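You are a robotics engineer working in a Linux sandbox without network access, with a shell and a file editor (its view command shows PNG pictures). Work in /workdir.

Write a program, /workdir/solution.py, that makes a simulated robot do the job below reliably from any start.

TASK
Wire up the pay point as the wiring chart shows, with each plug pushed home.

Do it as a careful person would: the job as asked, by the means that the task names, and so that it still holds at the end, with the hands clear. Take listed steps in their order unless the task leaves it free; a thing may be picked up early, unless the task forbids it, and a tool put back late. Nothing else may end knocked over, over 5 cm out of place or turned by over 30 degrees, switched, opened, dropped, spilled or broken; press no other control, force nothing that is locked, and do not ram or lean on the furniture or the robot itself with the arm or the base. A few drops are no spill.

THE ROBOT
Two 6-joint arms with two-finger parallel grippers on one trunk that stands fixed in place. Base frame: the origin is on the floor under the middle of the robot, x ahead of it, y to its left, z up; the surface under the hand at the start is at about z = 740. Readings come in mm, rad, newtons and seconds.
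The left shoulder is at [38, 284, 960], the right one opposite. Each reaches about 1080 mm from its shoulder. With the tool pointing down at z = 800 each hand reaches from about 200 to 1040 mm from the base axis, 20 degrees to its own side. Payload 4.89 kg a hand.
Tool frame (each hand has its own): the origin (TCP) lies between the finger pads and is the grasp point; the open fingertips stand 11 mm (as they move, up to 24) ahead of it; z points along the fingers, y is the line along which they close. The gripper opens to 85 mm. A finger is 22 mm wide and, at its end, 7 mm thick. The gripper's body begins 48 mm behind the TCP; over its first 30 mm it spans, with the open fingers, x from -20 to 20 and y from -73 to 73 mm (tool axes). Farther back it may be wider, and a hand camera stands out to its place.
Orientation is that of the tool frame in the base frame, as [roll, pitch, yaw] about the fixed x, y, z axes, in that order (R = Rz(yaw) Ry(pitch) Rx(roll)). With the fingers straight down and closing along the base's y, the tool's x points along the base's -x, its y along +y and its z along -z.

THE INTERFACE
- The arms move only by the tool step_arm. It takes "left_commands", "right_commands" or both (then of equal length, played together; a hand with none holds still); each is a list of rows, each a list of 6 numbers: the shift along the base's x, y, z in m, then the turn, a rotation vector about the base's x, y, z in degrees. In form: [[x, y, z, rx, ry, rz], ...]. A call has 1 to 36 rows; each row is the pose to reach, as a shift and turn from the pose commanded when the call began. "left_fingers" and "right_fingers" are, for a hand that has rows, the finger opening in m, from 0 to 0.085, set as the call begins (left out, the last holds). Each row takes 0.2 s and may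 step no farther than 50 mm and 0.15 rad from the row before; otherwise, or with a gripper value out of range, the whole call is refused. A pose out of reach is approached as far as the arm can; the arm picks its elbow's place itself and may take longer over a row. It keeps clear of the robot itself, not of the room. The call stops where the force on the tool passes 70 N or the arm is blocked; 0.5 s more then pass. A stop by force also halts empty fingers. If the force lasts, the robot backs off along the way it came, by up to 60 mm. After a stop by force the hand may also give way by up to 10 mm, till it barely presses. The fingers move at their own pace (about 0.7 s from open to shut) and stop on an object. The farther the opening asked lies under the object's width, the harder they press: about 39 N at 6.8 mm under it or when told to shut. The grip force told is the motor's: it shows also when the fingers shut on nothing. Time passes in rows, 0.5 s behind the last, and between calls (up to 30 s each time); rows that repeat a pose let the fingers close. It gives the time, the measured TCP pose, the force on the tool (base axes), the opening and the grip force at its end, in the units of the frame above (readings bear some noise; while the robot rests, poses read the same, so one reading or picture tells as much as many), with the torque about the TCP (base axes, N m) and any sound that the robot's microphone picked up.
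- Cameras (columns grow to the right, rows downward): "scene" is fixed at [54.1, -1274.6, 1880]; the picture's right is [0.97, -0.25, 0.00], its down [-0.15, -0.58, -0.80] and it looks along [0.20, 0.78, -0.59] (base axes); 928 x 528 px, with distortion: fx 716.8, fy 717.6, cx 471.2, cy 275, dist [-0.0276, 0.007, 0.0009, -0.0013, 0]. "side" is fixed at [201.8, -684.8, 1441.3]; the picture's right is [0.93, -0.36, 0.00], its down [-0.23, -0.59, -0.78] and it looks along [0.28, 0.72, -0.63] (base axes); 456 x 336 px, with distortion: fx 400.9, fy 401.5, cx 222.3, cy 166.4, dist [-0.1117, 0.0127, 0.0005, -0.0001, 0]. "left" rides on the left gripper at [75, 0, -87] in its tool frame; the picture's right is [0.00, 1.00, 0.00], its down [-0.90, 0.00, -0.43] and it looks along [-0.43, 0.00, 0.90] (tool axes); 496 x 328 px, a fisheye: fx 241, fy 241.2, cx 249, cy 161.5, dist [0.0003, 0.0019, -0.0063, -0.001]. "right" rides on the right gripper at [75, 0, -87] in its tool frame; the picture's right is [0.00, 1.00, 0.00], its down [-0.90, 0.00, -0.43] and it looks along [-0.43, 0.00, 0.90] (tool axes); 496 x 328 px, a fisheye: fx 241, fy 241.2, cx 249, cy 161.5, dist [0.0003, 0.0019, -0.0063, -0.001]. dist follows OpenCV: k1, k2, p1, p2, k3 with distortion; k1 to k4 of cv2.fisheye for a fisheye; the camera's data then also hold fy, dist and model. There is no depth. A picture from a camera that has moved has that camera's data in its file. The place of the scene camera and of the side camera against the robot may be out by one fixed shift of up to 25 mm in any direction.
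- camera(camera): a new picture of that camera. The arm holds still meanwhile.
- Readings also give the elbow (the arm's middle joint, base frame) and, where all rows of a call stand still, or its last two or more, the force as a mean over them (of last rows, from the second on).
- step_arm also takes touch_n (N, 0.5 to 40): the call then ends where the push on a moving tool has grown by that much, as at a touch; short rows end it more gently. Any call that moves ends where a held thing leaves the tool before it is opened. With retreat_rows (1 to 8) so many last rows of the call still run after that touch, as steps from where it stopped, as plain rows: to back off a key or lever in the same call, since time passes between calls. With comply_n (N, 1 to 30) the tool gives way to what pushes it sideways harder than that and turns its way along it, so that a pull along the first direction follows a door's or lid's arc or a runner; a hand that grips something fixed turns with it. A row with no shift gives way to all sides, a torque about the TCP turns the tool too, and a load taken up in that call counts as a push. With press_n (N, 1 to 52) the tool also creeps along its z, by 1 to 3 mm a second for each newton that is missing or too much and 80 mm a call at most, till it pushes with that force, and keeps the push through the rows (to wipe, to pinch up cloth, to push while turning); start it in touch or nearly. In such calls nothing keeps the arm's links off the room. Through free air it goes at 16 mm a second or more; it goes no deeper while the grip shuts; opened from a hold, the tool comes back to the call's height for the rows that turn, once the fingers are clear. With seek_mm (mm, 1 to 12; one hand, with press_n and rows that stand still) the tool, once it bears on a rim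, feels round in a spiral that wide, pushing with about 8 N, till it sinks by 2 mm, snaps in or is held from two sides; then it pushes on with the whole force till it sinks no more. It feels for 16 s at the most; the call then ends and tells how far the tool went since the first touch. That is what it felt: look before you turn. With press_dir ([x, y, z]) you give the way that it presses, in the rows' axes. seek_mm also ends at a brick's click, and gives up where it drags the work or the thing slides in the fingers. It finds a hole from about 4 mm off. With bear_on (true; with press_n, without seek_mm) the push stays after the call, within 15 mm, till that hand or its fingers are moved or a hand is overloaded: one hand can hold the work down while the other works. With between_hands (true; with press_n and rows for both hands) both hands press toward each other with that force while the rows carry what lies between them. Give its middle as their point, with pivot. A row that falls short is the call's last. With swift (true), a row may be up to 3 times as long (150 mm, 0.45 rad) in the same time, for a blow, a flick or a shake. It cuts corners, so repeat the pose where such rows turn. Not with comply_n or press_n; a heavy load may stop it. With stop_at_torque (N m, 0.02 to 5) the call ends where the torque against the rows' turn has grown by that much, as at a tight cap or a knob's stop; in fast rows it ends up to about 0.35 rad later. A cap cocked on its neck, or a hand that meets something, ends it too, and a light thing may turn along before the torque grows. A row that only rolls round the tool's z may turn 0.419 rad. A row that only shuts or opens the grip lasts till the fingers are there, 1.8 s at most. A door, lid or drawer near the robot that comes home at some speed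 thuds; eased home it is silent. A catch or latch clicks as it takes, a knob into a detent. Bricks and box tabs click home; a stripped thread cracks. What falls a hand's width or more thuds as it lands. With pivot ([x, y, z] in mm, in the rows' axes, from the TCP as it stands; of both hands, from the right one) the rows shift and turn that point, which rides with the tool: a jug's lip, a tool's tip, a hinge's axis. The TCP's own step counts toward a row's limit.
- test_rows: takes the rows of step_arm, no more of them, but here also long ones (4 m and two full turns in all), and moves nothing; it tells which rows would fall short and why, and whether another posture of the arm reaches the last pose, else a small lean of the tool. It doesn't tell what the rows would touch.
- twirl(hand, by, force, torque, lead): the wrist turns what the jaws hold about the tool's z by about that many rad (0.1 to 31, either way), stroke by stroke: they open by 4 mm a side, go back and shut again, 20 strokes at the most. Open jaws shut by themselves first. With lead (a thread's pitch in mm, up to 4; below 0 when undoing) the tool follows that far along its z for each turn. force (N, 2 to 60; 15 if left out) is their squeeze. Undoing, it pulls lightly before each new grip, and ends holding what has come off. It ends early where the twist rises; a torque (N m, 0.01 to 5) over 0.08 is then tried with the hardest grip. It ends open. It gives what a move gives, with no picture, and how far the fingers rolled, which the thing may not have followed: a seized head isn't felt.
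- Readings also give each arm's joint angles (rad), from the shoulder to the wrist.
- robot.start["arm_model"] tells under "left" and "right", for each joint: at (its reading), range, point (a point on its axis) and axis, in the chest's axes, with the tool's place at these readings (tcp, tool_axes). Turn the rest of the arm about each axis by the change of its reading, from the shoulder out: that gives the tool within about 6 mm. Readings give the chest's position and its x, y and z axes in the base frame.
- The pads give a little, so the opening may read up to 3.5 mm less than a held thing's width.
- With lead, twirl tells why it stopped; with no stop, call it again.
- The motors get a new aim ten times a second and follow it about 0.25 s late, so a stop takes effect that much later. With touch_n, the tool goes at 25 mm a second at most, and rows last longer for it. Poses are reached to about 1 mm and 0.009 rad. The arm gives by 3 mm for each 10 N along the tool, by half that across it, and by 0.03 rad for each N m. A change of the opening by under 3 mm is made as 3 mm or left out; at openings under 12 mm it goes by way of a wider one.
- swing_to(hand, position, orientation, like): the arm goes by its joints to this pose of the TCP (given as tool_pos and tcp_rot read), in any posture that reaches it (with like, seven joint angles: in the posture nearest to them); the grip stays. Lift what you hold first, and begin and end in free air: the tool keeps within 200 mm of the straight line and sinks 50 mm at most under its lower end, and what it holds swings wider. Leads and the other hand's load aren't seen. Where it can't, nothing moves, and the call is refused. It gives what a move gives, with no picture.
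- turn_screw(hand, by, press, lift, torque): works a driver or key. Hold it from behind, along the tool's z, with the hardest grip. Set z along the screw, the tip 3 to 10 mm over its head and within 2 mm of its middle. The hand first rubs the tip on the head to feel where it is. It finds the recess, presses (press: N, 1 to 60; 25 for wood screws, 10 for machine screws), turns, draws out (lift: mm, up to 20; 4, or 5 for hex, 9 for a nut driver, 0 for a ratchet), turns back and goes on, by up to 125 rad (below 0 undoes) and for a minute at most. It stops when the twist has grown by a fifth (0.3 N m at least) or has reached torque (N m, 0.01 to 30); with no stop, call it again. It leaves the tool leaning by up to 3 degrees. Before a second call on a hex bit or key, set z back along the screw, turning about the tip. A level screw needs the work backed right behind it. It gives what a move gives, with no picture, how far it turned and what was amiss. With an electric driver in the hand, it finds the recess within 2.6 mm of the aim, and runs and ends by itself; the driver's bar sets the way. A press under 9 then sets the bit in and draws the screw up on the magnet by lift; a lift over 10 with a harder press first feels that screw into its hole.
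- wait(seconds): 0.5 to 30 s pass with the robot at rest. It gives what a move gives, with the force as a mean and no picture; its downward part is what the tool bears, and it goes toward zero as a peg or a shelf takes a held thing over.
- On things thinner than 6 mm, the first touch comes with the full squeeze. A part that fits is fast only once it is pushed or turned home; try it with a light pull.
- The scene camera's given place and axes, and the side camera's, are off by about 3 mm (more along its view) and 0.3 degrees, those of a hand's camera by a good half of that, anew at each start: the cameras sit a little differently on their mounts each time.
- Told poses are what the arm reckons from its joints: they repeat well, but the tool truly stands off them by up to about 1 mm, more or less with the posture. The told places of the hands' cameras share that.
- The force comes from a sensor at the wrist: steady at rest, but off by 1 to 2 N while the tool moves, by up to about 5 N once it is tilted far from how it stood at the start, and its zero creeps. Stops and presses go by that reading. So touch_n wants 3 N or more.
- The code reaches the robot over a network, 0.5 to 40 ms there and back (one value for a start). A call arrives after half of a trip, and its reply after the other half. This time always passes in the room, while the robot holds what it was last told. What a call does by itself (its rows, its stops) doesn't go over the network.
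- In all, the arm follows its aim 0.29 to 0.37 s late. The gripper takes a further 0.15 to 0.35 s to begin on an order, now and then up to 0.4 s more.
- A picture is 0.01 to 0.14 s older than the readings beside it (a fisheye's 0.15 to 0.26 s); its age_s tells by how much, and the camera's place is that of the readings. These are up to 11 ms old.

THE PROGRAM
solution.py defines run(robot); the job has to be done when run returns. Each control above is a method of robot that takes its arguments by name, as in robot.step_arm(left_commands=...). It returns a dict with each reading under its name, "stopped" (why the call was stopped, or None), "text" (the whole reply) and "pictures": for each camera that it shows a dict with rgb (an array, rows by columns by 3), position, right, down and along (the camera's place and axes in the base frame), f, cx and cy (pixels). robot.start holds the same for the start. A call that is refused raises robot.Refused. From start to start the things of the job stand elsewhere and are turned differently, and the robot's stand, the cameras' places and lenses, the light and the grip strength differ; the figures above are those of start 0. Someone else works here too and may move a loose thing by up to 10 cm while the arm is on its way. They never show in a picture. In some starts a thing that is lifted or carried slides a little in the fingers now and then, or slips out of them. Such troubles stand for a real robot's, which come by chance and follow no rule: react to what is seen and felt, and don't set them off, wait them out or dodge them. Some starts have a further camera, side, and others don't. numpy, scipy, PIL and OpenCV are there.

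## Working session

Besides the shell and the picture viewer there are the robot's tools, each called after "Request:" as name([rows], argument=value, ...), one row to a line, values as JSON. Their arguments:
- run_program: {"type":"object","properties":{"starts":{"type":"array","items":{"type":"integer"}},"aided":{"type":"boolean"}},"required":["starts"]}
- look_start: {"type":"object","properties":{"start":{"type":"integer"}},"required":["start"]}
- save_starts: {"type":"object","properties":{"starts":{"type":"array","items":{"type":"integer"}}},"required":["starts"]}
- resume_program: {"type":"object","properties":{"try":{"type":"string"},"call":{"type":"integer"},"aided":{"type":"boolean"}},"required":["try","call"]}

Start 0 reads:
t: 0.0
left_tool_pos: [519.4, 210.5, 1114.6]
left_tcp_rot: [-3.14, 0.0, 3.141]
left_force: [0.0, 0.0, 0.0]
left_wrist_torque: [0.0, 0.0, 0.0]
left_gripper_width: 85.1
left_grip_force: 0.0
left_joint angles: [0.159, -0.01, 0.0, 1.653, 1.644, 1.569, 0.159]
left_elbow: [53.9, 414.0, 1385.0]
right_tool_pos: [634.3, -274.2, 1123.2]
right_tcp_rot: [-3.142, 0.0, -3.141]
right_force: [0.0, 0.0, 0.0]
right_wrist_torque: [0.0, 0.0, 0.0]
right_gripper_width: 85.1
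right_grip_force: 0.0
right_joint angles: [0.021, 0.201, 0.0, 1.398, 1.6, 1.571, 0.021]
right_elbow: [145.2, -411.0, 1375.9]
chest position: [0.1, -0.1, 960.0]
chest axes: [[1.0, 0.0004, 0.0], [-0.0004, 1.0, 0.0], [0.0, 0.0, 1.0]]
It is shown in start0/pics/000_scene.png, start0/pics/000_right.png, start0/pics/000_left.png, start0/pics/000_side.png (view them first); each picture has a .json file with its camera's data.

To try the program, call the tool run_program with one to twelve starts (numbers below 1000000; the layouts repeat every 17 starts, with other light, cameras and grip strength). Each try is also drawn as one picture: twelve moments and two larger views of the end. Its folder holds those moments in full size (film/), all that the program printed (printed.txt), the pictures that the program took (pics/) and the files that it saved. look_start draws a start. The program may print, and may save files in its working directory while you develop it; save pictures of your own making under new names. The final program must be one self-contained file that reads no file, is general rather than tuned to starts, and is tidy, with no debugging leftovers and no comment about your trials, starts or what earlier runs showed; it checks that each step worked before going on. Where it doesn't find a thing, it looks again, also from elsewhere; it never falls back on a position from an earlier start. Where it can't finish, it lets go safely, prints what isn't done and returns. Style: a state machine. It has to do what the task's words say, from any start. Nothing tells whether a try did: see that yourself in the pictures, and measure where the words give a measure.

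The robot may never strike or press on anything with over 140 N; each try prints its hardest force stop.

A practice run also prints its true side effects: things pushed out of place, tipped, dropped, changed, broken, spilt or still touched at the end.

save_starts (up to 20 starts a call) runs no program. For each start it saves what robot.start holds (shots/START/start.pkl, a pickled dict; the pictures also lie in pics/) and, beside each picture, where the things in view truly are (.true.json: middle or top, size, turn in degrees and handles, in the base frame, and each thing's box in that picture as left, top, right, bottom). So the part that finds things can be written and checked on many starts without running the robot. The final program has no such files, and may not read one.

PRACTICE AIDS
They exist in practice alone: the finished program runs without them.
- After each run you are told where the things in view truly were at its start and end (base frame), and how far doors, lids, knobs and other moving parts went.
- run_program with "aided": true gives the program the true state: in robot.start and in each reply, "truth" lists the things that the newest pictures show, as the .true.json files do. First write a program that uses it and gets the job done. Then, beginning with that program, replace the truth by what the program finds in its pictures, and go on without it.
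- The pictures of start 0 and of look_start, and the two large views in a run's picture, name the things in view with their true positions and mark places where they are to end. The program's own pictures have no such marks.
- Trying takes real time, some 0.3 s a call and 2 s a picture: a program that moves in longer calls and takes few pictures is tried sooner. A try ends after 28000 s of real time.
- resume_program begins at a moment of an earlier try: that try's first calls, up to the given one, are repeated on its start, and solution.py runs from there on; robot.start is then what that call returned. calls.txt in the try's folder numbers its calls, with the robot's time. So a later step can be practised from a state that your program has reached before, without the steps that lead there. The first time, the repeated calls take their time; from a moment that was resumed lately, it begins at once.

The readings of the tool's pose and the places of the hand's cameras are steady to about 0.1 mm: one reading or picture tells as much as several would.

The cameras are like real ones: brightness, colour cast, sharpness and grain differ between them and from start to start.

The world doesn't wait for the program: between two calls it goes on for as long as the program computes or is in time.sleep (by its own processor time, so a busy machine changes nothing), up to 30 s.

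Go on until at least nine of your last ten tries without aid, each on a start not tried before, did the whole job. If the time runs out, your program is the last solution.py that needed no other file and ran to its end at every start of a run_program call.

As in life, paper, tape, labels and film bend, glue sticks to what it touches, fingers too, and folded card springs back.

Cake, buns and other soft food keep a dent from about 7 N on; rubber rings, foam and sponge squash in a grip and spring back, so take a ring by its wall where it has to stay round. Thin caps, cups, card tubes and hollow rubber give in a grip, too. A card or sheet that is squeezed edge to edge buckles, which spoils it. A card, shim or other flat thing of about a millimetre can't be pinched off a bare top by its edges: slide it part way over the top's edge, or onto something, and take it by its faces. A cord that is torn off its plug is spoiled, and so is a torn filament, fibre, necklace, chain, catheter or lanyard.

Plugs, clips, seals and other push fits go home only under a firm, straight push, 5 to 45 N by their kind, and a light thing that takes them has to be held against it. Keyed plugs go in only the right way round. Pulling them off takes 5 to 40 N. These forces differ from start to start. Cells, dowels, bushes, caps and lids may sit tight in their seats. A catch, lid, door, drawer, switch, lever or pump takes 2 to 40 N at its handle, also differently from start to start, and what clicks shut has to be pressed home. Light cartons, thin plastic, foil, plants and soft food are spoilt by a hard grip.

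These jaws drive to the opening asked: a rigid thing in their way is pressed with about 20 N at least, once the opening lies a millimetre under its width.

```bash
cd /workdir; ls -laR . | head -60; for f in start0/pics/*.json; do echo $f; cat $f; echo; done; nproc; free -g; python3 -V
```

```text
.:
total 16
drwxr-xr-x  4 agent agent 4096 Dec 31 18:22 .
drwxr-xr-x 22 root  root  4096 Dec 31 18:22 ..
drwxr-xr-x  2 agent agent 4096 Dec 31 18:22 pics
drwxr-xr-x  3 agent agent 4096 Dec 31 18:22 start0

./pics:
total 8
drwxr-xr-x 2 agent agent 4096 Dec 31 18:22 .
drwxr-xr-x 4 agent agent 4096 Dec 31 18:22 ..

./start0:
total 12
drwxr-xr-x 3 agent agent 4096 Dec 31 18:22 .
drwxr-xr-x 4 agent agent 4096 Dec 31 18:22 ..
drwxr-xr-x 2 agent agent 4096 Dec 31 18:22 pics

./start0/pics:
total 1380
drwxr-xr-x 2 agent agent   4096 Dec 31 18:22 .
drwxr-xr-x 3 agent agent   4096 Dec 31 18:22 ..
-rw-r--r-- 1 agent agent    271 Jan  1  1970 000_left.json
-rw-r--r-- 1 agent agent 220084 Jan  1  1970 000_left.png
-rw-r--r-- 1 agent agent    271 Jan  1  1970 000_right.json
-rw-r--r-- 1 agent agent 257174 Jan  1  1970 000_right.png
-rw-r--r-- 1 agent agent    275 Jan  1  1970 000_scene.json
-rw-r--r-- 1 agent agent 679797 Jan  1  1970 000_scene.png
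-rw-r--r-- 1 agent agent    272 Jan  1  1970 000_side.json
-rw-r--r-- 1 agent agent 228179 Jan  1  1970 000_side.png
start0/pics/000_left.json
{"position": [443.5, 210.0, 1203.0], "right": [0.0016, 1.0, -0.0001], "down": [0.9027, -0.0014, 0.4302], "along": [0.4302, -0.0007, -0.9027], "f": 241.0, "cx": 249.0, "cy": 161.5, "fy": 241.2, "dist": [0.0003, 0.0019, -0.0063, -0.001], "model": "fisheye", "age_s": 0.217}
start0/pics/000_right.json
{"position": [559.3, -273.5, 1210.7], "right": [0.0015, 1.0, 0.0006], "down": [0.9029, -0.0016, 0.4298], "along": [0.4298, -0.0001, -0.9029], "f": 241.0, "cx": 249.0, "cy": 161.5, "fy": 241.2, "dist": [0.0003, 0.0019, -0.0063, -0.001], "model": "fisheye", "age_s": 0.166}
start0/pics/000_scene.json
{"position": [54.1, -1274.6, 1880.0], "right": [0.9681, -0.2505, 0.0], "down": [-0.1489, -0.5755, -0.8041], "along": [0.2014, 0.7785, -0.5945], "f": 716.8, "cx": 471.2, "cy": 275.0, "fy": 717.6, "dist": [-0.0276, 0.007, 0.0009, -0.0013, 0], "model": "radial", "age_s": 0.038}
start0/pics/000_side.json
{"position": [201.8, -684.8, 1441.3], "right": [0.9327, -0.3606, 0.0], "down": [-0.2272, -0.5876, -0.7766], "along": [0.28, 0.7244, -0.63], "f": 400.9, "cx": 222.3, "cy": 166.4, "fy": 401.5, "dist": [-0.1117, 0.0127, 0.0005, -0.0001, 0], "model": "radial", "age_s": 0.029}
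2
               total        used        free      shared  buff/cache   available
Mem:               3           0           3           0           0           3
Swap:              0           0           0
Python 3.13.15
```

View /workdir/start0/pics/000_scene.png

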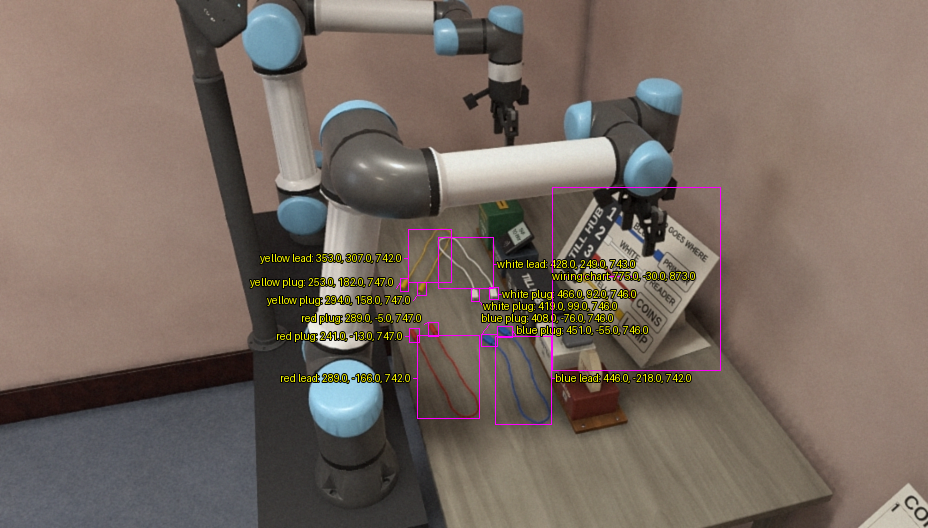

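View /workdir/start0/pics/000_right.png

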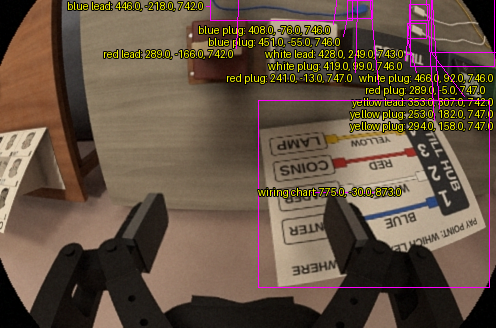

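View /workdir/start0/pics/000_left.png

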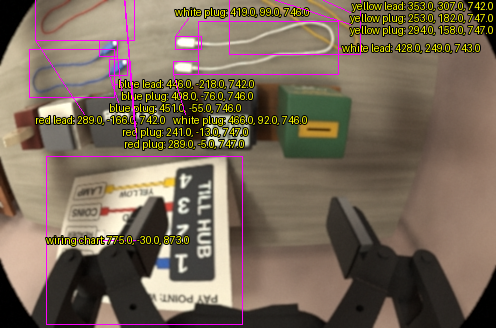

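View /workdir/start0/pics/000_side.png

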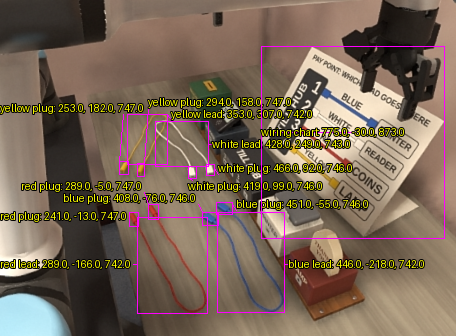

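Request:
save_starts(starts=[0,1,2,3,4,5,6,7,8,9,10,11,12,13,14,15,16])

```text
shots/0: start.pkl, pics/000_scene.true.json, pics/000_right.true.json, pics/000_left.true.json, pics/000_side.true.json
shots/1: start.pkl, pics/000_scene.true.json, pics/000_right.true.json, pics/000_left.true.json, pics/000_side.true.json
shots/2: start.pkl, pics/000_scene.true.json, pics/000_right.true.json, pics/000_left.true.json, pics/000_side.true.json
shots/3: start.pkl, pics/000_scene.true.json, pics/000_right.true.json, pics/000_left.true.json, pics/000_side.true.json
shots/4: start.pkl, pics/000_scene.true.json, pics/000_right.true.json, pics/000_left.true.json, pics/000_side.true.json
shots/5: start.pkl, pics/000_scene.true.json, pics/000_right.true.json, pics/000_left.true.json, pics/000_side.true.json
shots/6: start.pkl, pics/000_scene.true.json, pics/000_right.true.json, pics/000_left.true.json, pics/000_side.true.json
shots/7: start.pkl, pics/000_scene.true.json, pics/000_right.true.json, pics/000_left.true.json, pics/000_side.true.json
shots/8: start.pkl, pics/000_scene.true.json, pics/000_right.true.json, pics/000_left.true.json, pics/000_side.true.json
shots/9: start.pkl, pics/000_scene.true.json, pics/000_right.true.json, pics/000_left.true.json, pics/000_side.true.json
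shots/10: start.pkl, pics/000_scene.true.json, pics/000_right.true.json, pics/000_left.true.json, pics/000_side.true.json
shots/11: start.pkl, pics/000_scene.true.json, pics/000_right.true.json, pics/000_left.true.json, pics/000_side.true.json
shots/12: start.pkl, pics/000_scene.true.json, pics/000_right.true.json, pics/000_left.true.json, pics/000_side.true.json
shots/13: start.pkl, pics/000_scene.true.json, pics/000_right.true.json, pics/000_left.true.json, pics/000_side.true.json
shots/14: start.pkl, pics/000_scene.true.json, pics/000_right.true.json, pics/000_left.true.json, pics/000_side.true.json
shots/15: start.pkl, pics/000_scene.true.json, pics/000_right.true.json, pics/000_left.true.json, pics/000_side.true.json
shots/16: start.pkl, pics/000_scene.true.json, pics/000_right.true.json, pics/000_left.true.json, pics/000_side.true.json
```

```bash
cd /workdir; ls -R shots | head -40; pip list 2>/dev/null; which gcc g++ tesseract; fc-list | head
```

```text
shots:
0
1
10
11
12
13
14
15
16
2
3
4
5
6
7
8
9

shots/0:
pics
start.pkl

shots/0/pics:
000_left.json
000_left.png
000_left.true.json
000_right.json
000_right.png
000_right.true.json
000_scene.json
000_scene.png
000_scene.true.json
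000_side.json
000_side.png
000_side.true.json

shots/1:
pics
start.pklwhich: no gcc in (/usr/local/sbin:/usr/local/bin:/usr/sbin:/usr/bin:/sbin:/bin)
which: no g++ in (/usr/local/sbin:/usr/local/bin:/usr/sbin:/usr/bin:/sbin:/bin)
which: no tesseract in (/usr/local/sbin:/usr/local/bin:/usr/sbin:/usr/bin:/sbin:/bin)
bash: fc-list: command not found
```

```bash
cd /workdir; mkdir -p v; python3 -c "
import cv2,numpy as np,pickle
ims=[]
for i in range(17):
    s=pickle.load(open(f'shots/{i}/start.pkl','rb'))
    print(i,{c:(p['rgb'].shape,p['f'],p['position'],p.get('model')) for c,p in s['pictures'].items()}, s['chest position'])
    im=cv2.imread(f'shots/{i}/pics/000_scene.png'); im=cv2.resize(im,(928,528)); cv2.putText(im,str(i),(10,40),0,1.2,(0,255,255),2); ims.append(im)
ims.append(ims[0]*0)
for k in range(3):
    cv2.imwrite(f'v/sc{k}.png',np.vstack([np.hstack(ims[k*6+2*r:k*6+2*r+2]) for r in range(3)]))
"
```

```text
0 {'scene': ((528, 928, 3), 716.8, array([   54.1, -1274.6,  1880. ]), 'radial'), 'right': ((328, 496, 3), 241.0, array([ 559.3, -273.5, 1210.7]), 'fisheye'), 'left': ((328, 496, 3), 241.0, array([ 443.5,  210. , 1203. ]), 'fisheye'), 'side': ((336, 456, 3), 400.9, array([ 201.8, -684.8, 1441.3]), 'radial')} [0.1, -0.1, 960.0]
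1 {'scene': ((528, 928, 3), 598.4, array([ 206.6, -664.7, 1345.2]), 'radial'), 'right': ((328, 496, 3), 241.0, array([ 576.9, -235.3, 1142.5]), 'fisheye'), 'left': ((328, 496, 3), 241.0, array([ 504.4,  334.7, 1115.9]), 'fisheye'), 'side': ((336, 456, 3), 411.9, array([   31.3, -1297.1,  1708.1]), 'radial')} [-0.0, -0.1, 959.9]
2 {'scene': ((528, 928, 3), 630.1, array([ 152.2, -737.5, 1390.7]), 'radial'), 'right': ((328, 496, 3), 241.0, array([ 585.2, -311.1, 1192.2]), 'fisheye'), 'left': ((328, 496, 3), 241.0, array([ 441.5,  218.8, 1132.9]), 'fisheye'), 'side': ((336, 456, 3), 411.9, array([  -28.8, -1354.9,  1775.3]), 'radial')} [0.0, -0.0, 960.1]
3 {'scene': ((528, 928, 3), 716.8, array([ -60.7, -879. , 1553.6]), 'radial'), 'right': ((328, 496, 3), 241.0, array([ 471.5, -126. , 1106. ]), 'fisheye'), 'left': ((328, 496, 3), 241.0, array([ 529.4,  346.8, 1188.7]), 'fisheye'), 'side': ((336, 456, 3), 411.9, array([ -370. , -1583.2,  2020.7]), 'radial')} [0.1, -0.1, 959.9]
4 {'scene': ((528, 928, 3), 716.8, array([ 309.5, -664.4, 1498.1]), 'radial'), 'right': ((328, 496, 3), 241.0, array([ 528.5, -281.6, 1203.5]), 'fisheye'), 'left': ((328, 496, 3), 241.0, array([ 589.9,  295.2, 1103.7]), 'fisheye'), 'side': ((336, 456, 3), 411.9, array([  238.7, -1220.8,  1995.3]), 'radial')} [0.0, -0.0, 960.0]
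5 {'scene': ((528, 928, 3), 589.6, array([ 187.3, -640. , 1387.5]), 'radial'), 'right': ((328, 496, 3), 241.0, array([ 474.1, -109.1, 1198.3]), 'fisheye'), 'left': ((328, 496, 3), 241.0, array([ 560.9,  307.9, 1132.5]), 'fisheye'), 'side': ((336, 456, 3), 342.2, array([ -10.2,  642.2, 1394. ]), 'radial')} [-0.1, 0.2, 959.9]
6 {'scene': ((528, 928, 3), 716.8, array([  59.1, -415.2, 1664.1]), 'radial'), 'right': ((328, 496, 3), 241.0, array([ 426.4, -250.7, 1203.1]), 'fisheye'), 'left': ((328, 496, 3), 241.0, array([ 434.4,  237.3, 1148. ]), 'fisheye'), 'side': ((336, 456, 3), 411.9, array([  74.3,  457.2, 1665. ]), 'radial')} [-0.0, -0.0, 960.0]
7 {'scene': ((528, 928, 3), 716.8, array([ 238.4, -633.4, 1488.7]), 'radial'), 'right': ((328, 496, 3), 241.0, array([ 439.1, -222. , 1169.8]), 'fisheye'), 'left': ((328, 496, 3), 241.0, array([ 527.7,  296. , 1184. ]), 'fisheye'), 'side': ((336, 456, 3), 359.8, array([  31.4,  -28.6, 1715.8]), 'radial')} [-0.0, -0.1, 959.9]
8 {'scene': ((528, 928, 3), 716.8, array([ 197.5, -966.6, 1624.9]), 'radial'), 'right': ((328, 496, 3), 241.0, array([ 475.7, -105.8, 1144.1]), 'fisheye'), 'left': ((328, 496, 3), 241.0, array([ 572.4,  459.9, 1201.1]), 'fisheye'), 'side': ((336, 456, 3), 411.9, array([ -371.1, -1108. ,  1843.6]), 'radial')} [0.1, -0.0, 960.1]
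9 {'scene': ((528, 928, 3), 666.8, array([ 353.7, -819.9, 1096.4]), 'radial'), 'right': ((328, 496, 3), 241.0, array([ 577.6, -247.1, 1167.6]), 'fisheye'), 'left': ((328, 496, 3), 241.0, array([ 545. ,  298.1, 1127.2]), 'fisheye'), 'side': ((336, 456, 3), 411.9, array([ 195.3,  473.6, 1592.7]), 'radial')} [0.2, 0.0, 959.9]
10 {'scene': ((528, 928, 3), 716.8, array([ 614.9, -935.4, 1791.6]), 'radial'), 'right': ((328, 496, 3), 241.0, array([ 420. , -359.3, 1134.2]), 'fisheye'), 'left': ((328, 496, 3), 241.0, array([ 483.2,   54.3, 1144.5]), 'fisheye'), 'side': ((336, 456, 3), 353.5, array([  98.3, -223.8, 1725.7]), 'radial')} [-0.0, -0.1, 960.0]
11 {'scene': ((528, 928, 3), 715.1, array([ 310.4, -718.1, 1405.5]), 'radial'), 'right': ((328, 496, 3), 241.0, array([ 452.1, -325.7, 1185.3]), 'fisheye'), 'left': ((328, 496, 3), 241.0, array([ 450.5,  196.9, 1124.1]), 'fisheye'), 'side': ((336, 456, 3), 411.9, array([ -237.2, -1172.8,  1840. ]), 'radial')} [-0.1, -0.1, 960.1]
12 {'scene': ((528, 928, 3), 716.8, array([ 310.4, -617. , 1443.7]), 'radial'), 'right': ((328, 496, 3), 241.0, array([ 572.2, -129.3, 1118.6]), 'fisheye'), 'left': ((328, 496, 3), 241.0, array([ 467.2,  323. , 1118.7]), 'fisheye'), 'side': ((336, 456, 3), 354.2, array([  46.3,  -91.5, 1705.1]), 'radial')} [-0.2, -0.1, 960.1]
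13 {'scene': ((528, 928, 3), 530.5, array([ 226.8,  -49.1, 1785.6]), 'radial'), 'right': ((328, 496, 3), 241.0, array([ 485.4, -255.8, 1134.6]), 'fisheye'), 'left': ((328, 496, 3), 241.0, array([ 546.7,  287.7, 1144.9]), 'fisheye'), 'side': ((336, 456, 3), 378.9, array([ -15.5, -726. , 1217.9]), 'radial')} [-0.0, -0.0, 960.0]
14 {'scene': ((528, 928, 3), 716.8, array([  17.5, -998.8, 1568.4]), 'radial'), 'right': ((328, 496, 3), 241.0, array([ 540.7, -316.8, 1137.7]), 'fisheye'), 'left': ((328, 496, 3), 241.0, array([ 466.7,  140.4, 1192.6]), 'fisheye'), 'side': ((336, 456, 3), 411.9, array([ -235.9, -1716. ,  2049.3]), 'radial')} [-0.1, 0.1, 960.1]
15 {'scene': ((528, 928, 3), 711.7, array([ 212.1, -823.9, 1068.1]), 'radial'), 'right': ((328, 496, 3), 241.0, array([ 541.3, -258.9, 1152.9]), 'fisheye'), 'left': ((328, 496, 3), 241.0, array([ 533.3,  278.2, 1167. ]), 'fisheye'), 'side': ((336, 456, 3), 411.9, array([ -39.9, -881.9, 1608.1]), 'radial')} [-0.2, -0.0, 960.0]
16 {'scene': ((528, 928, 3), 716.8, array([ 107.5, -618. , 1436.5]), 'radial'), 'right': ((328, 496, 3), 241.0, array([ 575.6, -300.9, 1115.6]), 'fisheye'), 'left': ((328, 496, 3), 241.0, array([ 449.8,  196. , 1211.5]), 'fisheye'), 'side': ((336, 456, 3), 411.9, array([ -202.9, -1133.5,  1883.4]), 'radial')} [-0.3, -0.0, 959.8]
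```

View /workdir/v/sc0.png

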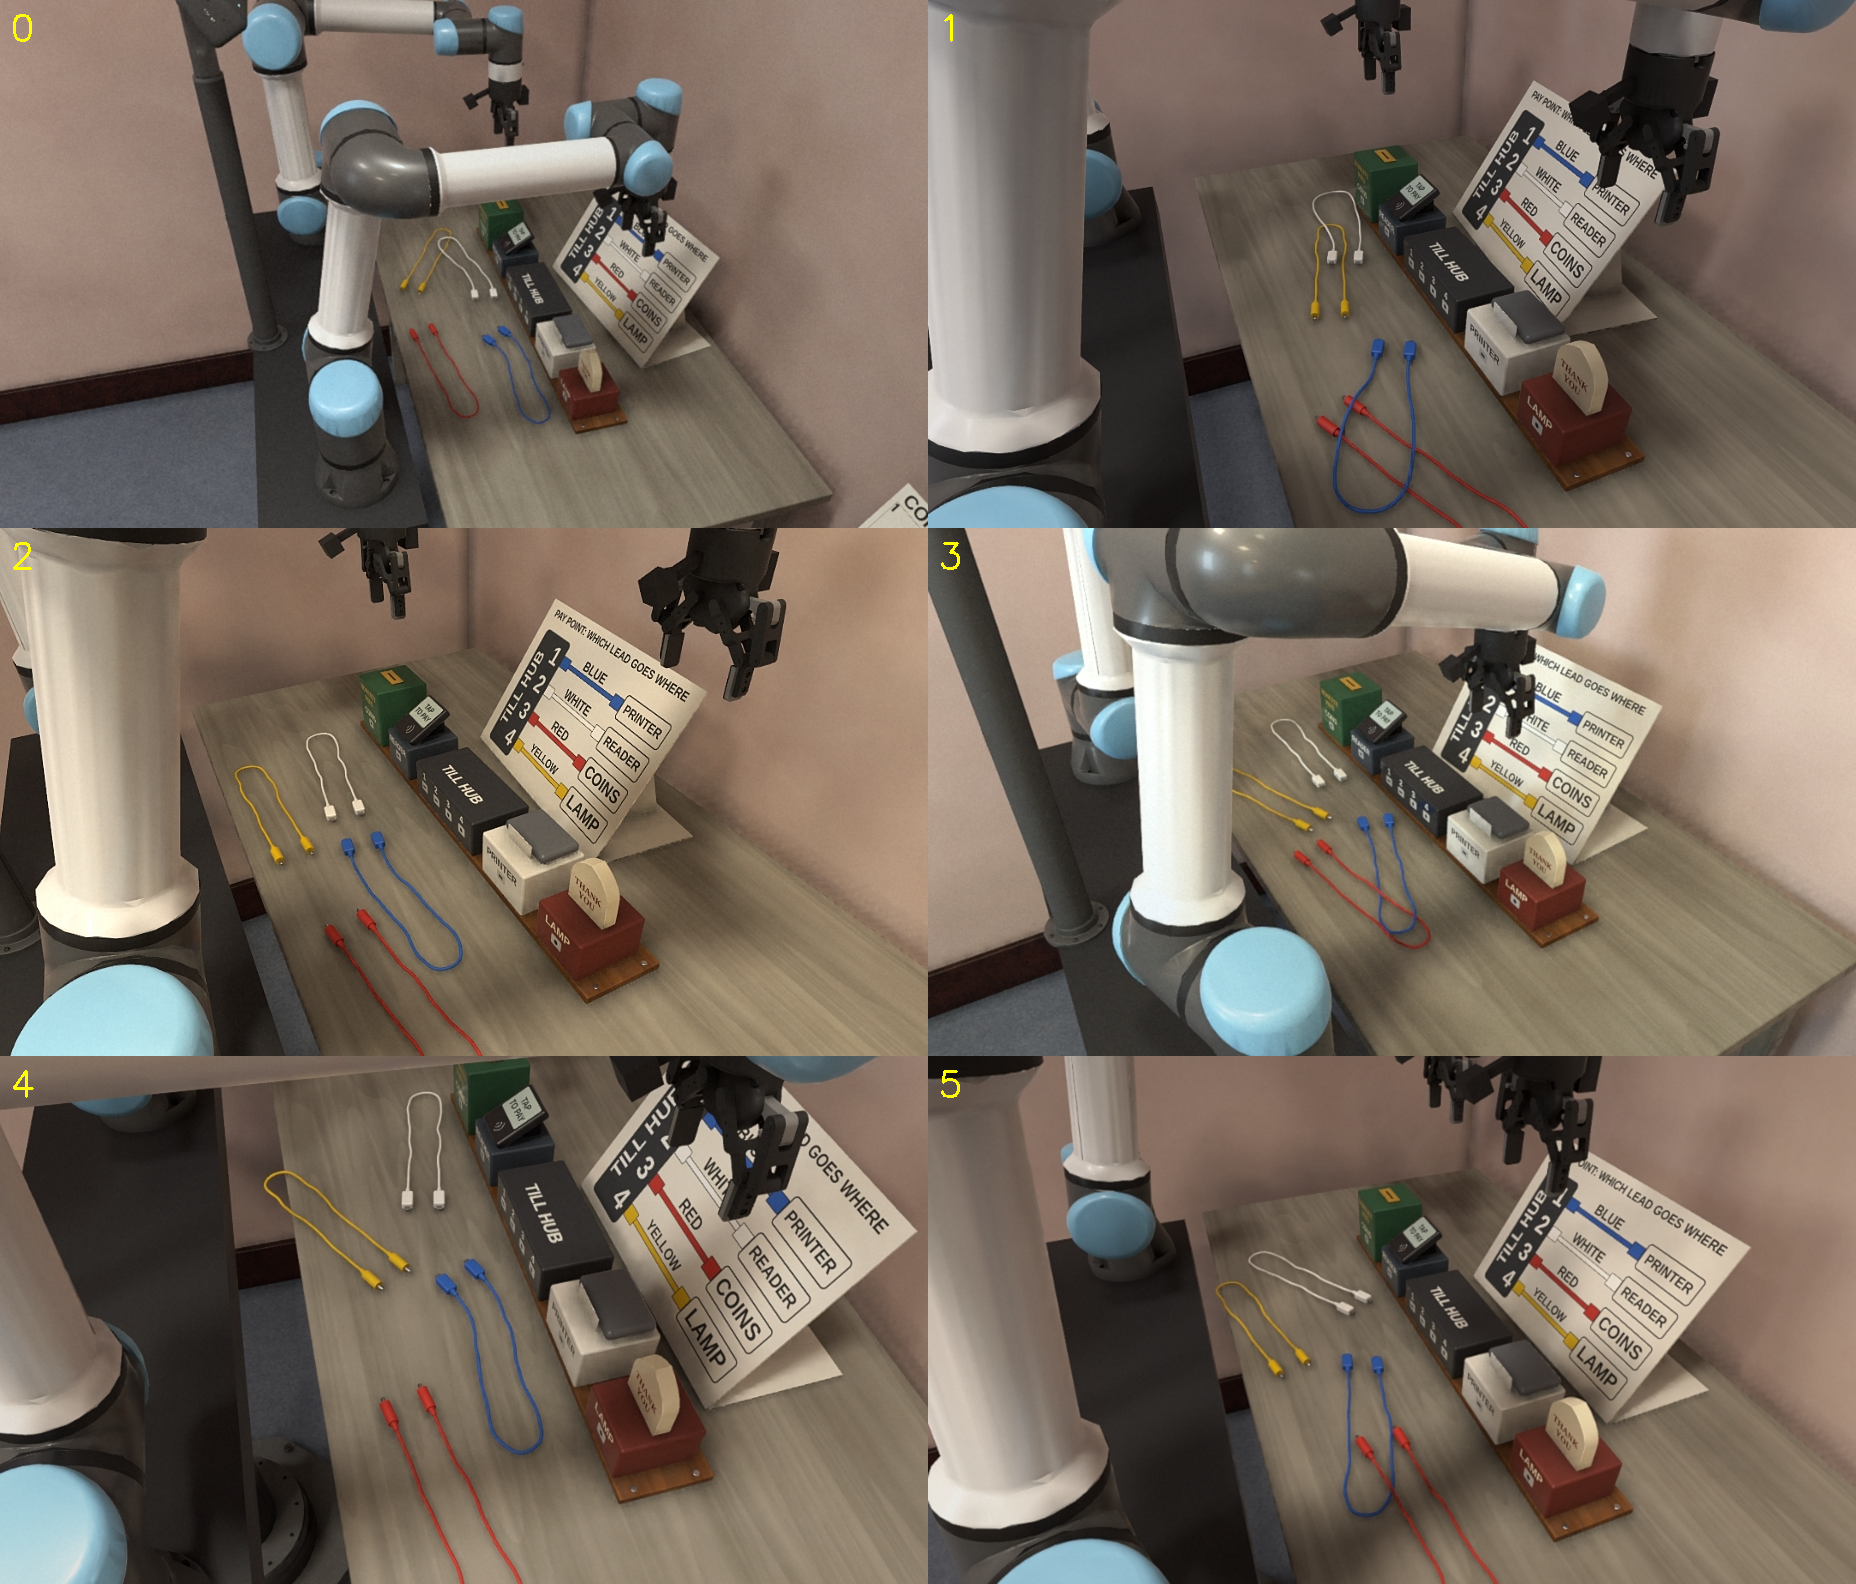

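View /workdir/v/sc1.png

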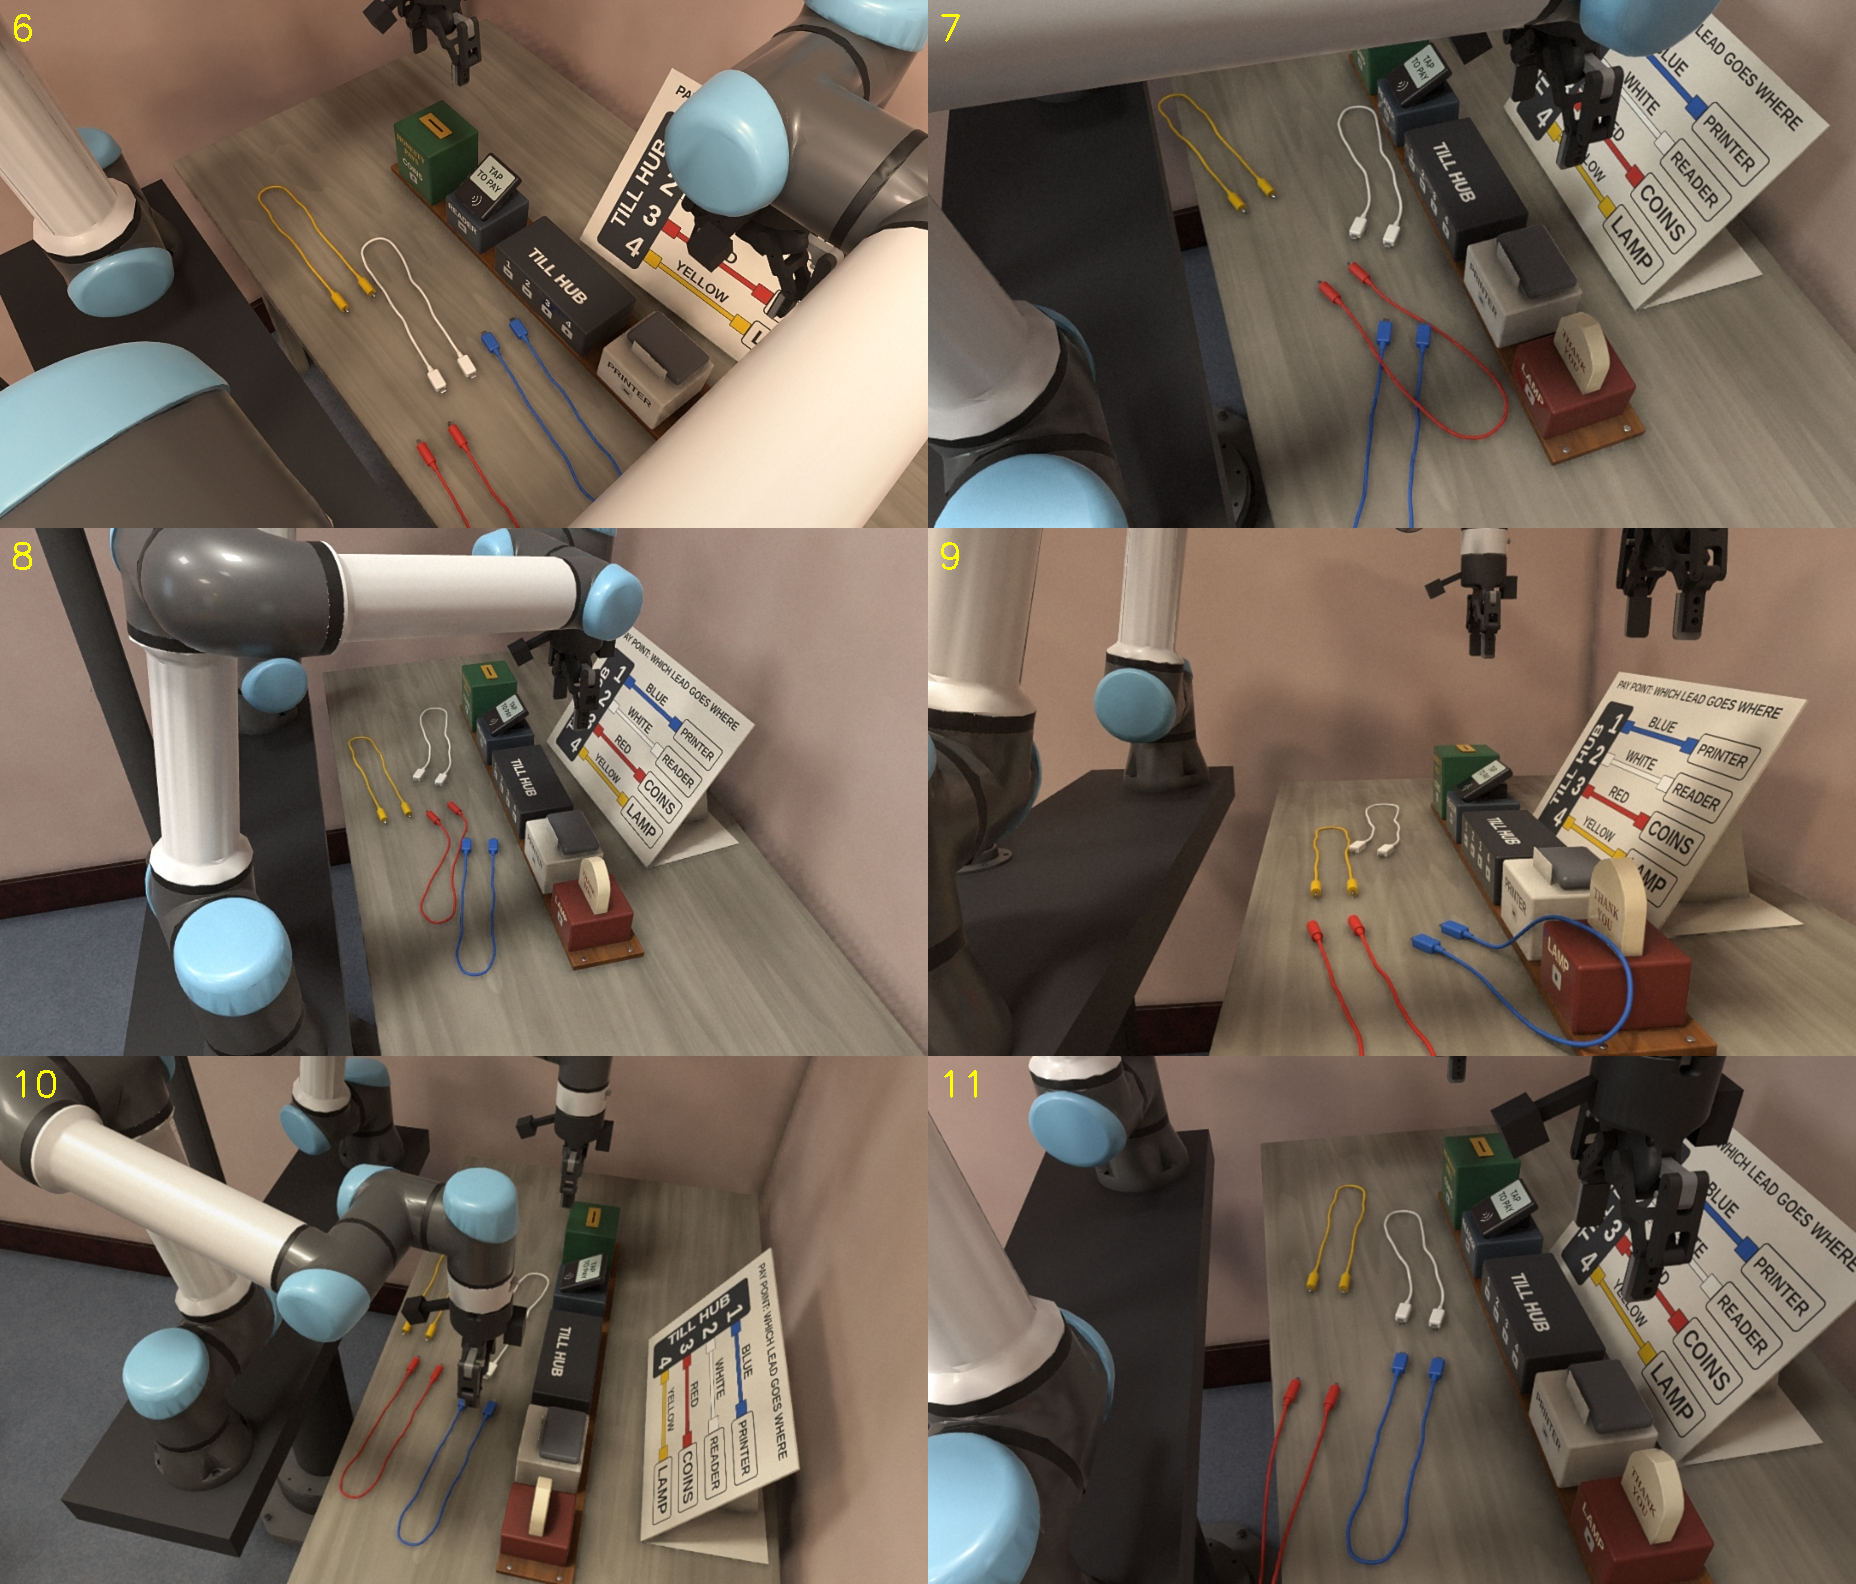

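View /workdir/v/sc2.png

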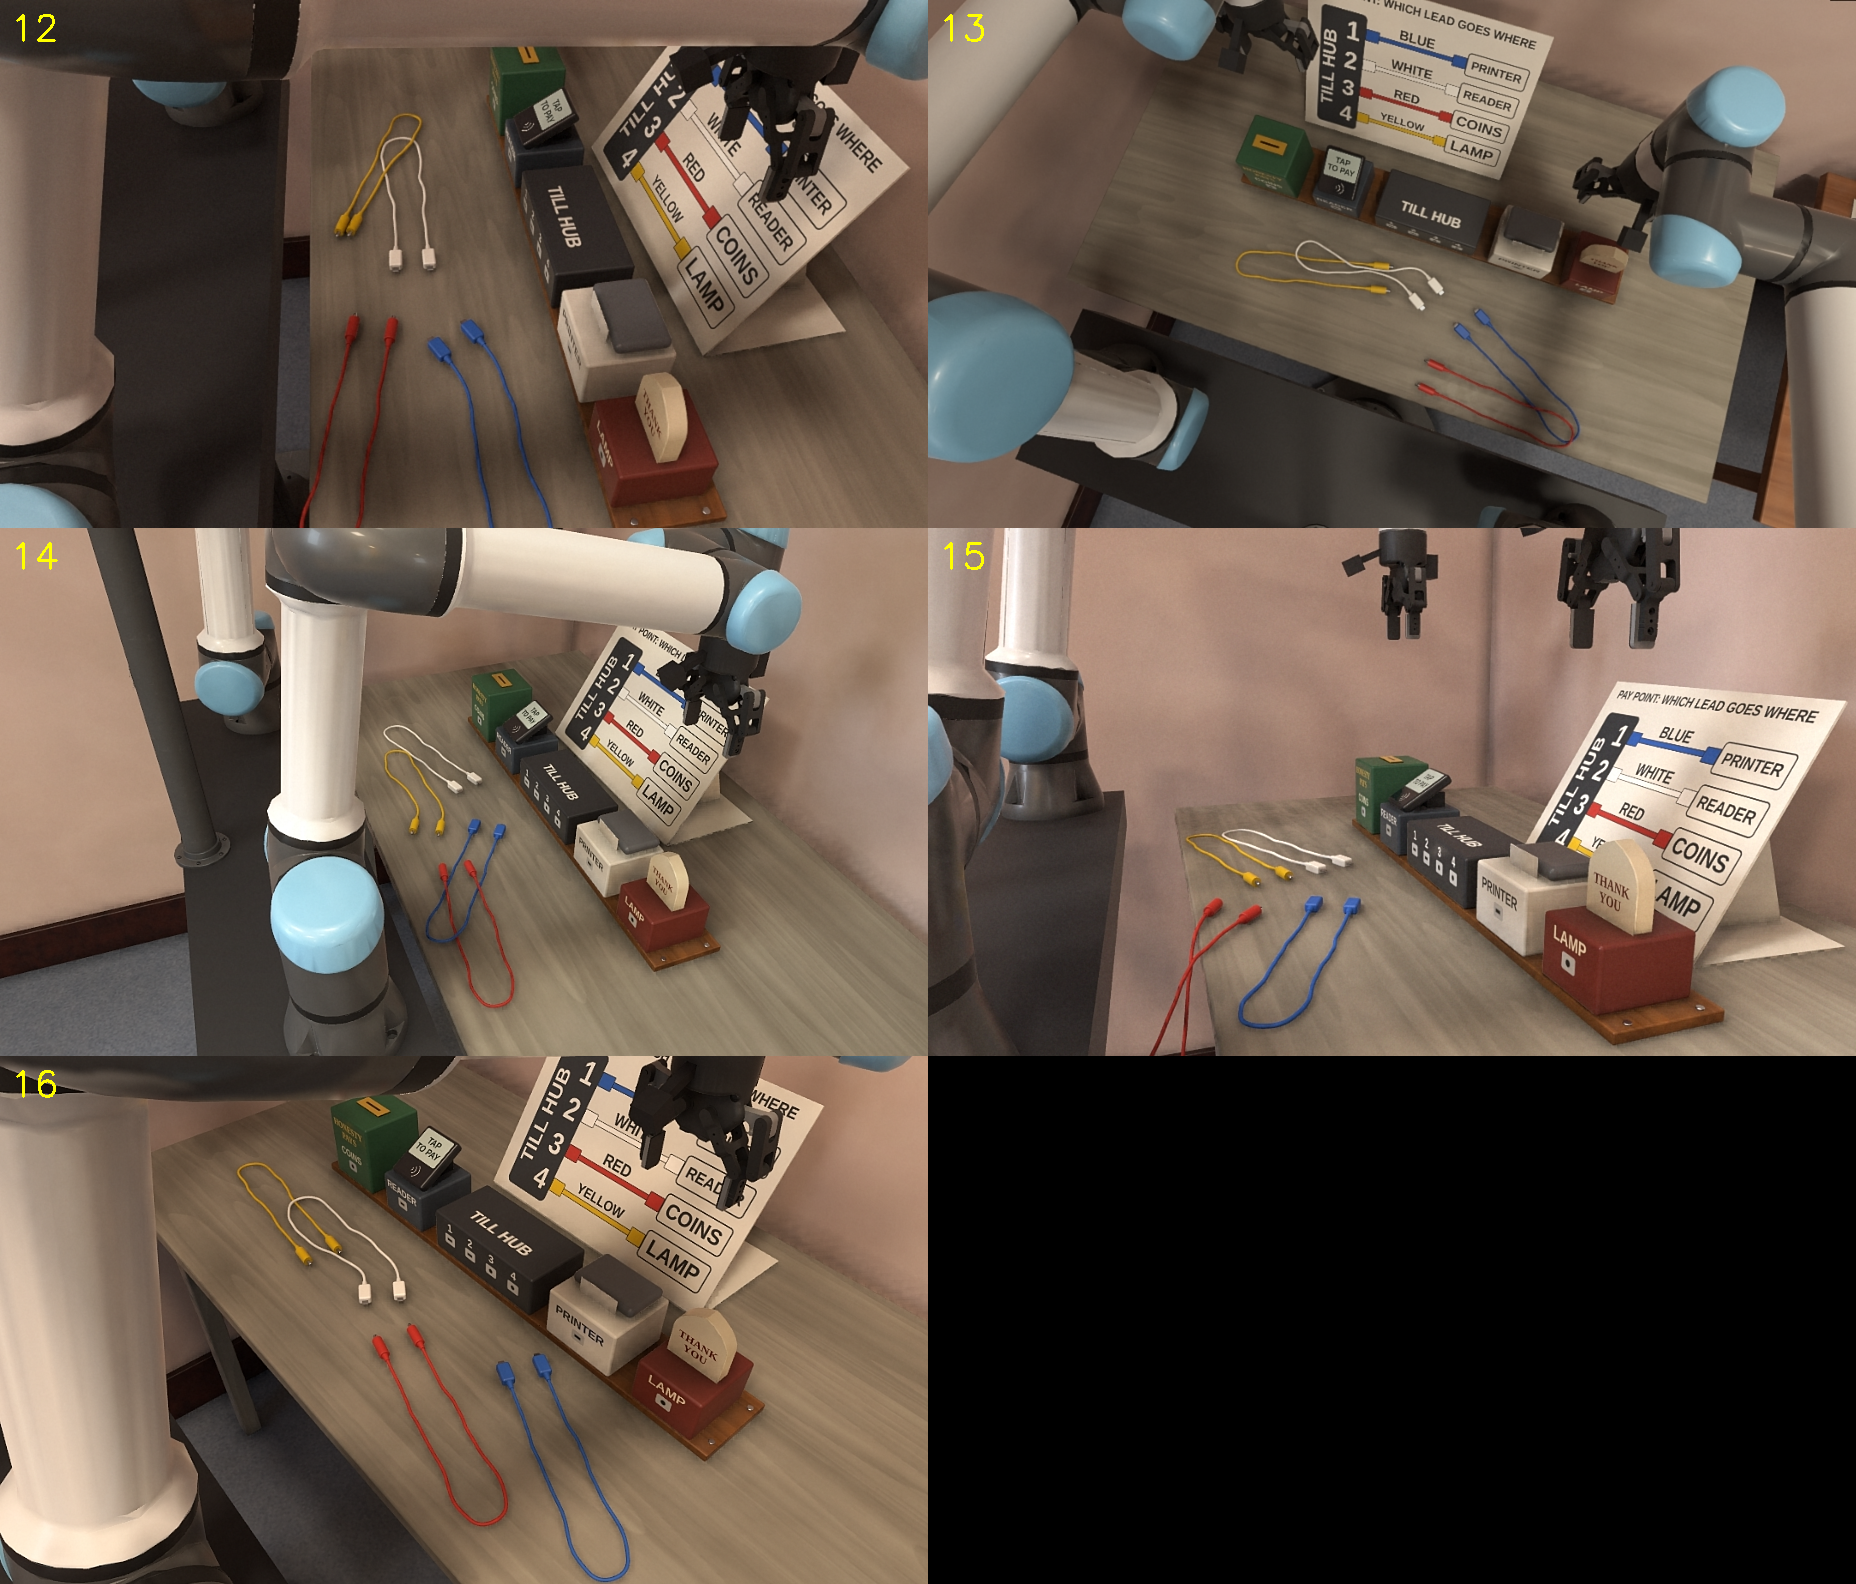

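```bash
cd /workdir; python3 -c "
import json,glob
for i in range(17):
    seen={}
    for f in glob.glob(f'shots/{i}/pics/*.true.json'):
        for t in json.load(open(f))['things']:
            seen[(t['name'],tuple(t['centre']))]=t
    print(i,' | '.join(f\"{k[0][:1]}{[int(x) for x in k[1]]} y{t.get('yaw'):.0f} t{t.get('tilt')}\" for k,t in sorted(seen.items()) if 'lead' not in k[0]), set(k[0] for k in seen if 'plug' not in k[0] and 'lead' not in k[0]))
"
python3 -c "
import cv2,numpy as np
ims=[]
for i in [1,2,3,5,8,9,10,12]:
    for c in ['left','right']:
        im=cv2.imread(f'shots/{i}/pics/000_{c}.png'); cv2.putText(im,str(i)+c,(10,40),0,1,(0,255,255),2); ims.append(im)
cv2.imwrite('v/h.png',np.vstack([np.hstack(ims[4*r:4*r+4]) for r in range(4)]))
im=cv2.imread('shots/16/pics/000_scene.png')[20:420,300:800]
cv2.imwrite('v/z.png',cv2.resize(im,None,fx=3,fy=3,interpolation=cv2.INTER_CUBIC))
"
```

```text
0 b[408, -76, 746] y26 t90 | b[451, -55, 746] y26 t90 | r[241, -13, 747] y9 t90 | r[289, -5, 747] y9 t90 | w[419, 99, 746] y172 t90 | w[466, 92, 746] y172 t90 | w[775, -30, 873] y-82 t0 | y[253, 182, 747] y150 t90 | y[294, 158, 747] y150 t90 {'wiring chart'}
1 b[434, -29, 746] y-28 t90 | b[477, -52, 746] y-28 t90 | r[324, -146, 747] y26 t90 | r[367, -124, 747] y26 t90 | w[446, 239, 746] y158 t90 | w[491, 221, 746] y158 t90 | w[803, 93, 873] y-96 t0 | y[374, 95, 747] y163 t90 | y[419, 81, 747] y163 t90 {'wiring chart'}
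2 b[345, 19, 746] y-8 t90 | b[392, 13, 746] y-8 t90 | r[268, -146, 747] y9 t90 | r[315, -139, 747] y9 t90 | w[349, 121, 746] y172 t90 | w[396, 114, 746] y172 t90 | w[769, 6, 873] y-95 t0 | y[242, 52, 747] y-178 t90 | y[290, 54, 747] y-178 t90 {'wiring chart'}
3 b[415, 63, 746] y-13 t90 | b[460, 48, 746] y-21 t90 | r[278, 31, 747] y12 t90 | r[324, 39, 747] y7 t90 | w[405, 236, 746] y178 t90 | w[453, 234, 746] y178 t90 | w[752, -5, 873] y-87 t0 | y[318, 114, 747] y-160 t90 | y[363, 131, 747] y-160 t90 {'wiring chart'}
4 b[441, -33, 746] y21 t90 | b[486, -16, 746] y21 t90 | r[327, -214, 747] y10 t90 | r[374, -205, 747] y10 t90 | w[425, 150, 746] y167 t90 | w[471, 139, 746] y167 t90 | w[790, -93, 873] y-89 t0 | y[344, 2, 747] y-152 t90 | y[386, 25, 747] y-152 t90 {'wiring chart'}
5 b[363, 55, 746] y-14 t90 | b[406, 32, 746] y-11 t90 | r[334, -123, 747] y8 t88 | r[387, -125, 747] y4 t90 | w[402, 200, 746] y-150 t90 | w[443, 225, 746] y-150 t90 | w[768, 6, 873] y-89 t0 | y[253, 83, 747] y-167 t90 | y[299, 93, 747] y-167 t90 {'wiring chart'}
6 b[417, 1, 746] y-9 t90 | b[464, -6, 746] y-9 t90 | r[243, -80, 747] y-6 t90 | r[291, -85, 747] y-6 t90 | w[319, 2, 746] y171 t90 | w[367, -5, 746] y171 t90 | w[768, -133, 873] y-85 t0 | y[280, 199, 747] y179 t90 | y[328, 198, 747] y179 t90 {'wiring chart'}
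7 b[381, -171, 746] y-24 t90 | b[424, -191, 746] y-24 t90 | r[335, -89, 747] y22 t90 | r[380, -71, 747] y22 t90 | w[403, 8, 746] y144 t90 | w[441, -20, 746] y144 t90 | w[790, -31, 873] y-91 t0 | y[253, 109, 747] y-163 t90 | y[299, 123, 747] y-163 t90 {'wiring chart'}
8 b[406, -36, 746] y-15 t90 | b[452, -48, 746] y-15 t90 | r[363, 56, 747] y21 t90 | r[408, 74, 747] y21 t90 | w[362, 199, 746] y146 t90 | w[402, 172, 746] y146 t90 | w[771, 57, 873] y-84 t0 | y[271, 86, 747] y-172 t90 | y[318, 92, 747] y-172 t90 {'wiring chart'}
9 b[458, -175, 746] y39 t90 | b[495, -145, 746] y39 t90 | r[336, -131, 747] y11 t90 | r[383, -121, 747] y11 t90 | w[400, 162, 746] y152 t90 | w[442, 139, 746] y152 t90 | w[798, 31, 873] y-87 t0 | y[336, -5, 747] y180 t90 | y[384, -5, 747] y180 t90 {'wiring chart'}
10 b[432, -194, 746] y-10 t90 | b[479, -202, 746] y-10 t90 | r[320, -137, 747] y-10 t90 | r[367, -145, 747] y-10 t90 | w[416, -101, 746] y165 t90 | w[462, -113, 746] y165 t90 | w[847, -179, 873] y-88 t0 | y[282, -45, 747] y175 t90 | y[330, -49, 747] y175 t90 {'wiring chart'}
11 b[415, -64, 746] y-21 t90 | b[460, -81, 746] y-21 t90 | r[275, -89, 747] y-22 t90 | r[323, -107, 747] y-22 t90 | w[438, 39, 746] y156 t90 | w[482, 19, 746] y156 t90 | w[784, -65, 873] y-89 t0 | y[317, 129, 747] y166 t90 | y[364, 118, 747] y166 t90 {'wiring chart'}
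12 b[357, -87, 746] y26 t90 | b[400, -66, 746] y26 t90 | r[253, -38, 747] y-13 t90 | r[300, -49, 747] y-13 t90 | w[316, 74, 746] y175 t90 | w[360, 70, 746] y178 t90 | w[750, 73, 873] y-87 t0 | y[246, 152, 747] y161 t90 | y[264, 151, 747] y157 t90 {'wiring chart'}
13 b[355, -128, 746] y-27 t90 | b[394, -156, 746] y-29 t90 | r[231, -96, 747] y-6 t90 | r[279, -99, 747] y-5 t90 | w[384, -23, 746] y148 t90 | w[425, -48, 746] y148 t90 | w[766, 105, 873] y-89 t0 | y[380, 52, 747] y-168 t90 | y[427, 62, 747] y-168 t90 {'wiring chart'}
14 b[374, -35, 746] y-37 t90 | b[412, -65, 746] y-36 t90 | r[282, -133, 747] y-12 t89 | r[328, -140, 747] y-2 t88 | w[384, 99, 746] y-163 t90 | w[430, 112, 746] y-163 t90 | w[763, 10, 873] y-88 t0 | y[273, 6, 747] y153 t90 | y[316, -16, 747] y153 t90 {'wiring chart'}
15 b[391, -5, 746] y-27 t90 | b[434, -27, 746] y-27 t90 | r[273, 22, 747] y154 t90 | r[312, -15, 747] y141 t90 | w[427, 144, 746] y-156 t90 | w[471, 163, 746] y-156 t90 | w[826, -95, 873] y-95 t0 | y[333, 116, 747] y-165 t90 | y[379, 129, 747] y-165 t90 {'wiring chart'}
16 b[513, -201, 746] y-24 t90 | b[557, -220, 746] y-24 t90 | r[420, -63, 747] y-15 t90 | r[467, -75, 747] y-15 t90 | w[464, 38, 746] y147 t90 | w[504, 12, 746] y147 t90 | w[875, -84, 873] y-91 t0 | y[440, 163, 747] y173 t90 | y[488, 157, 747] y173 t90 {'wiring chart'}
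```

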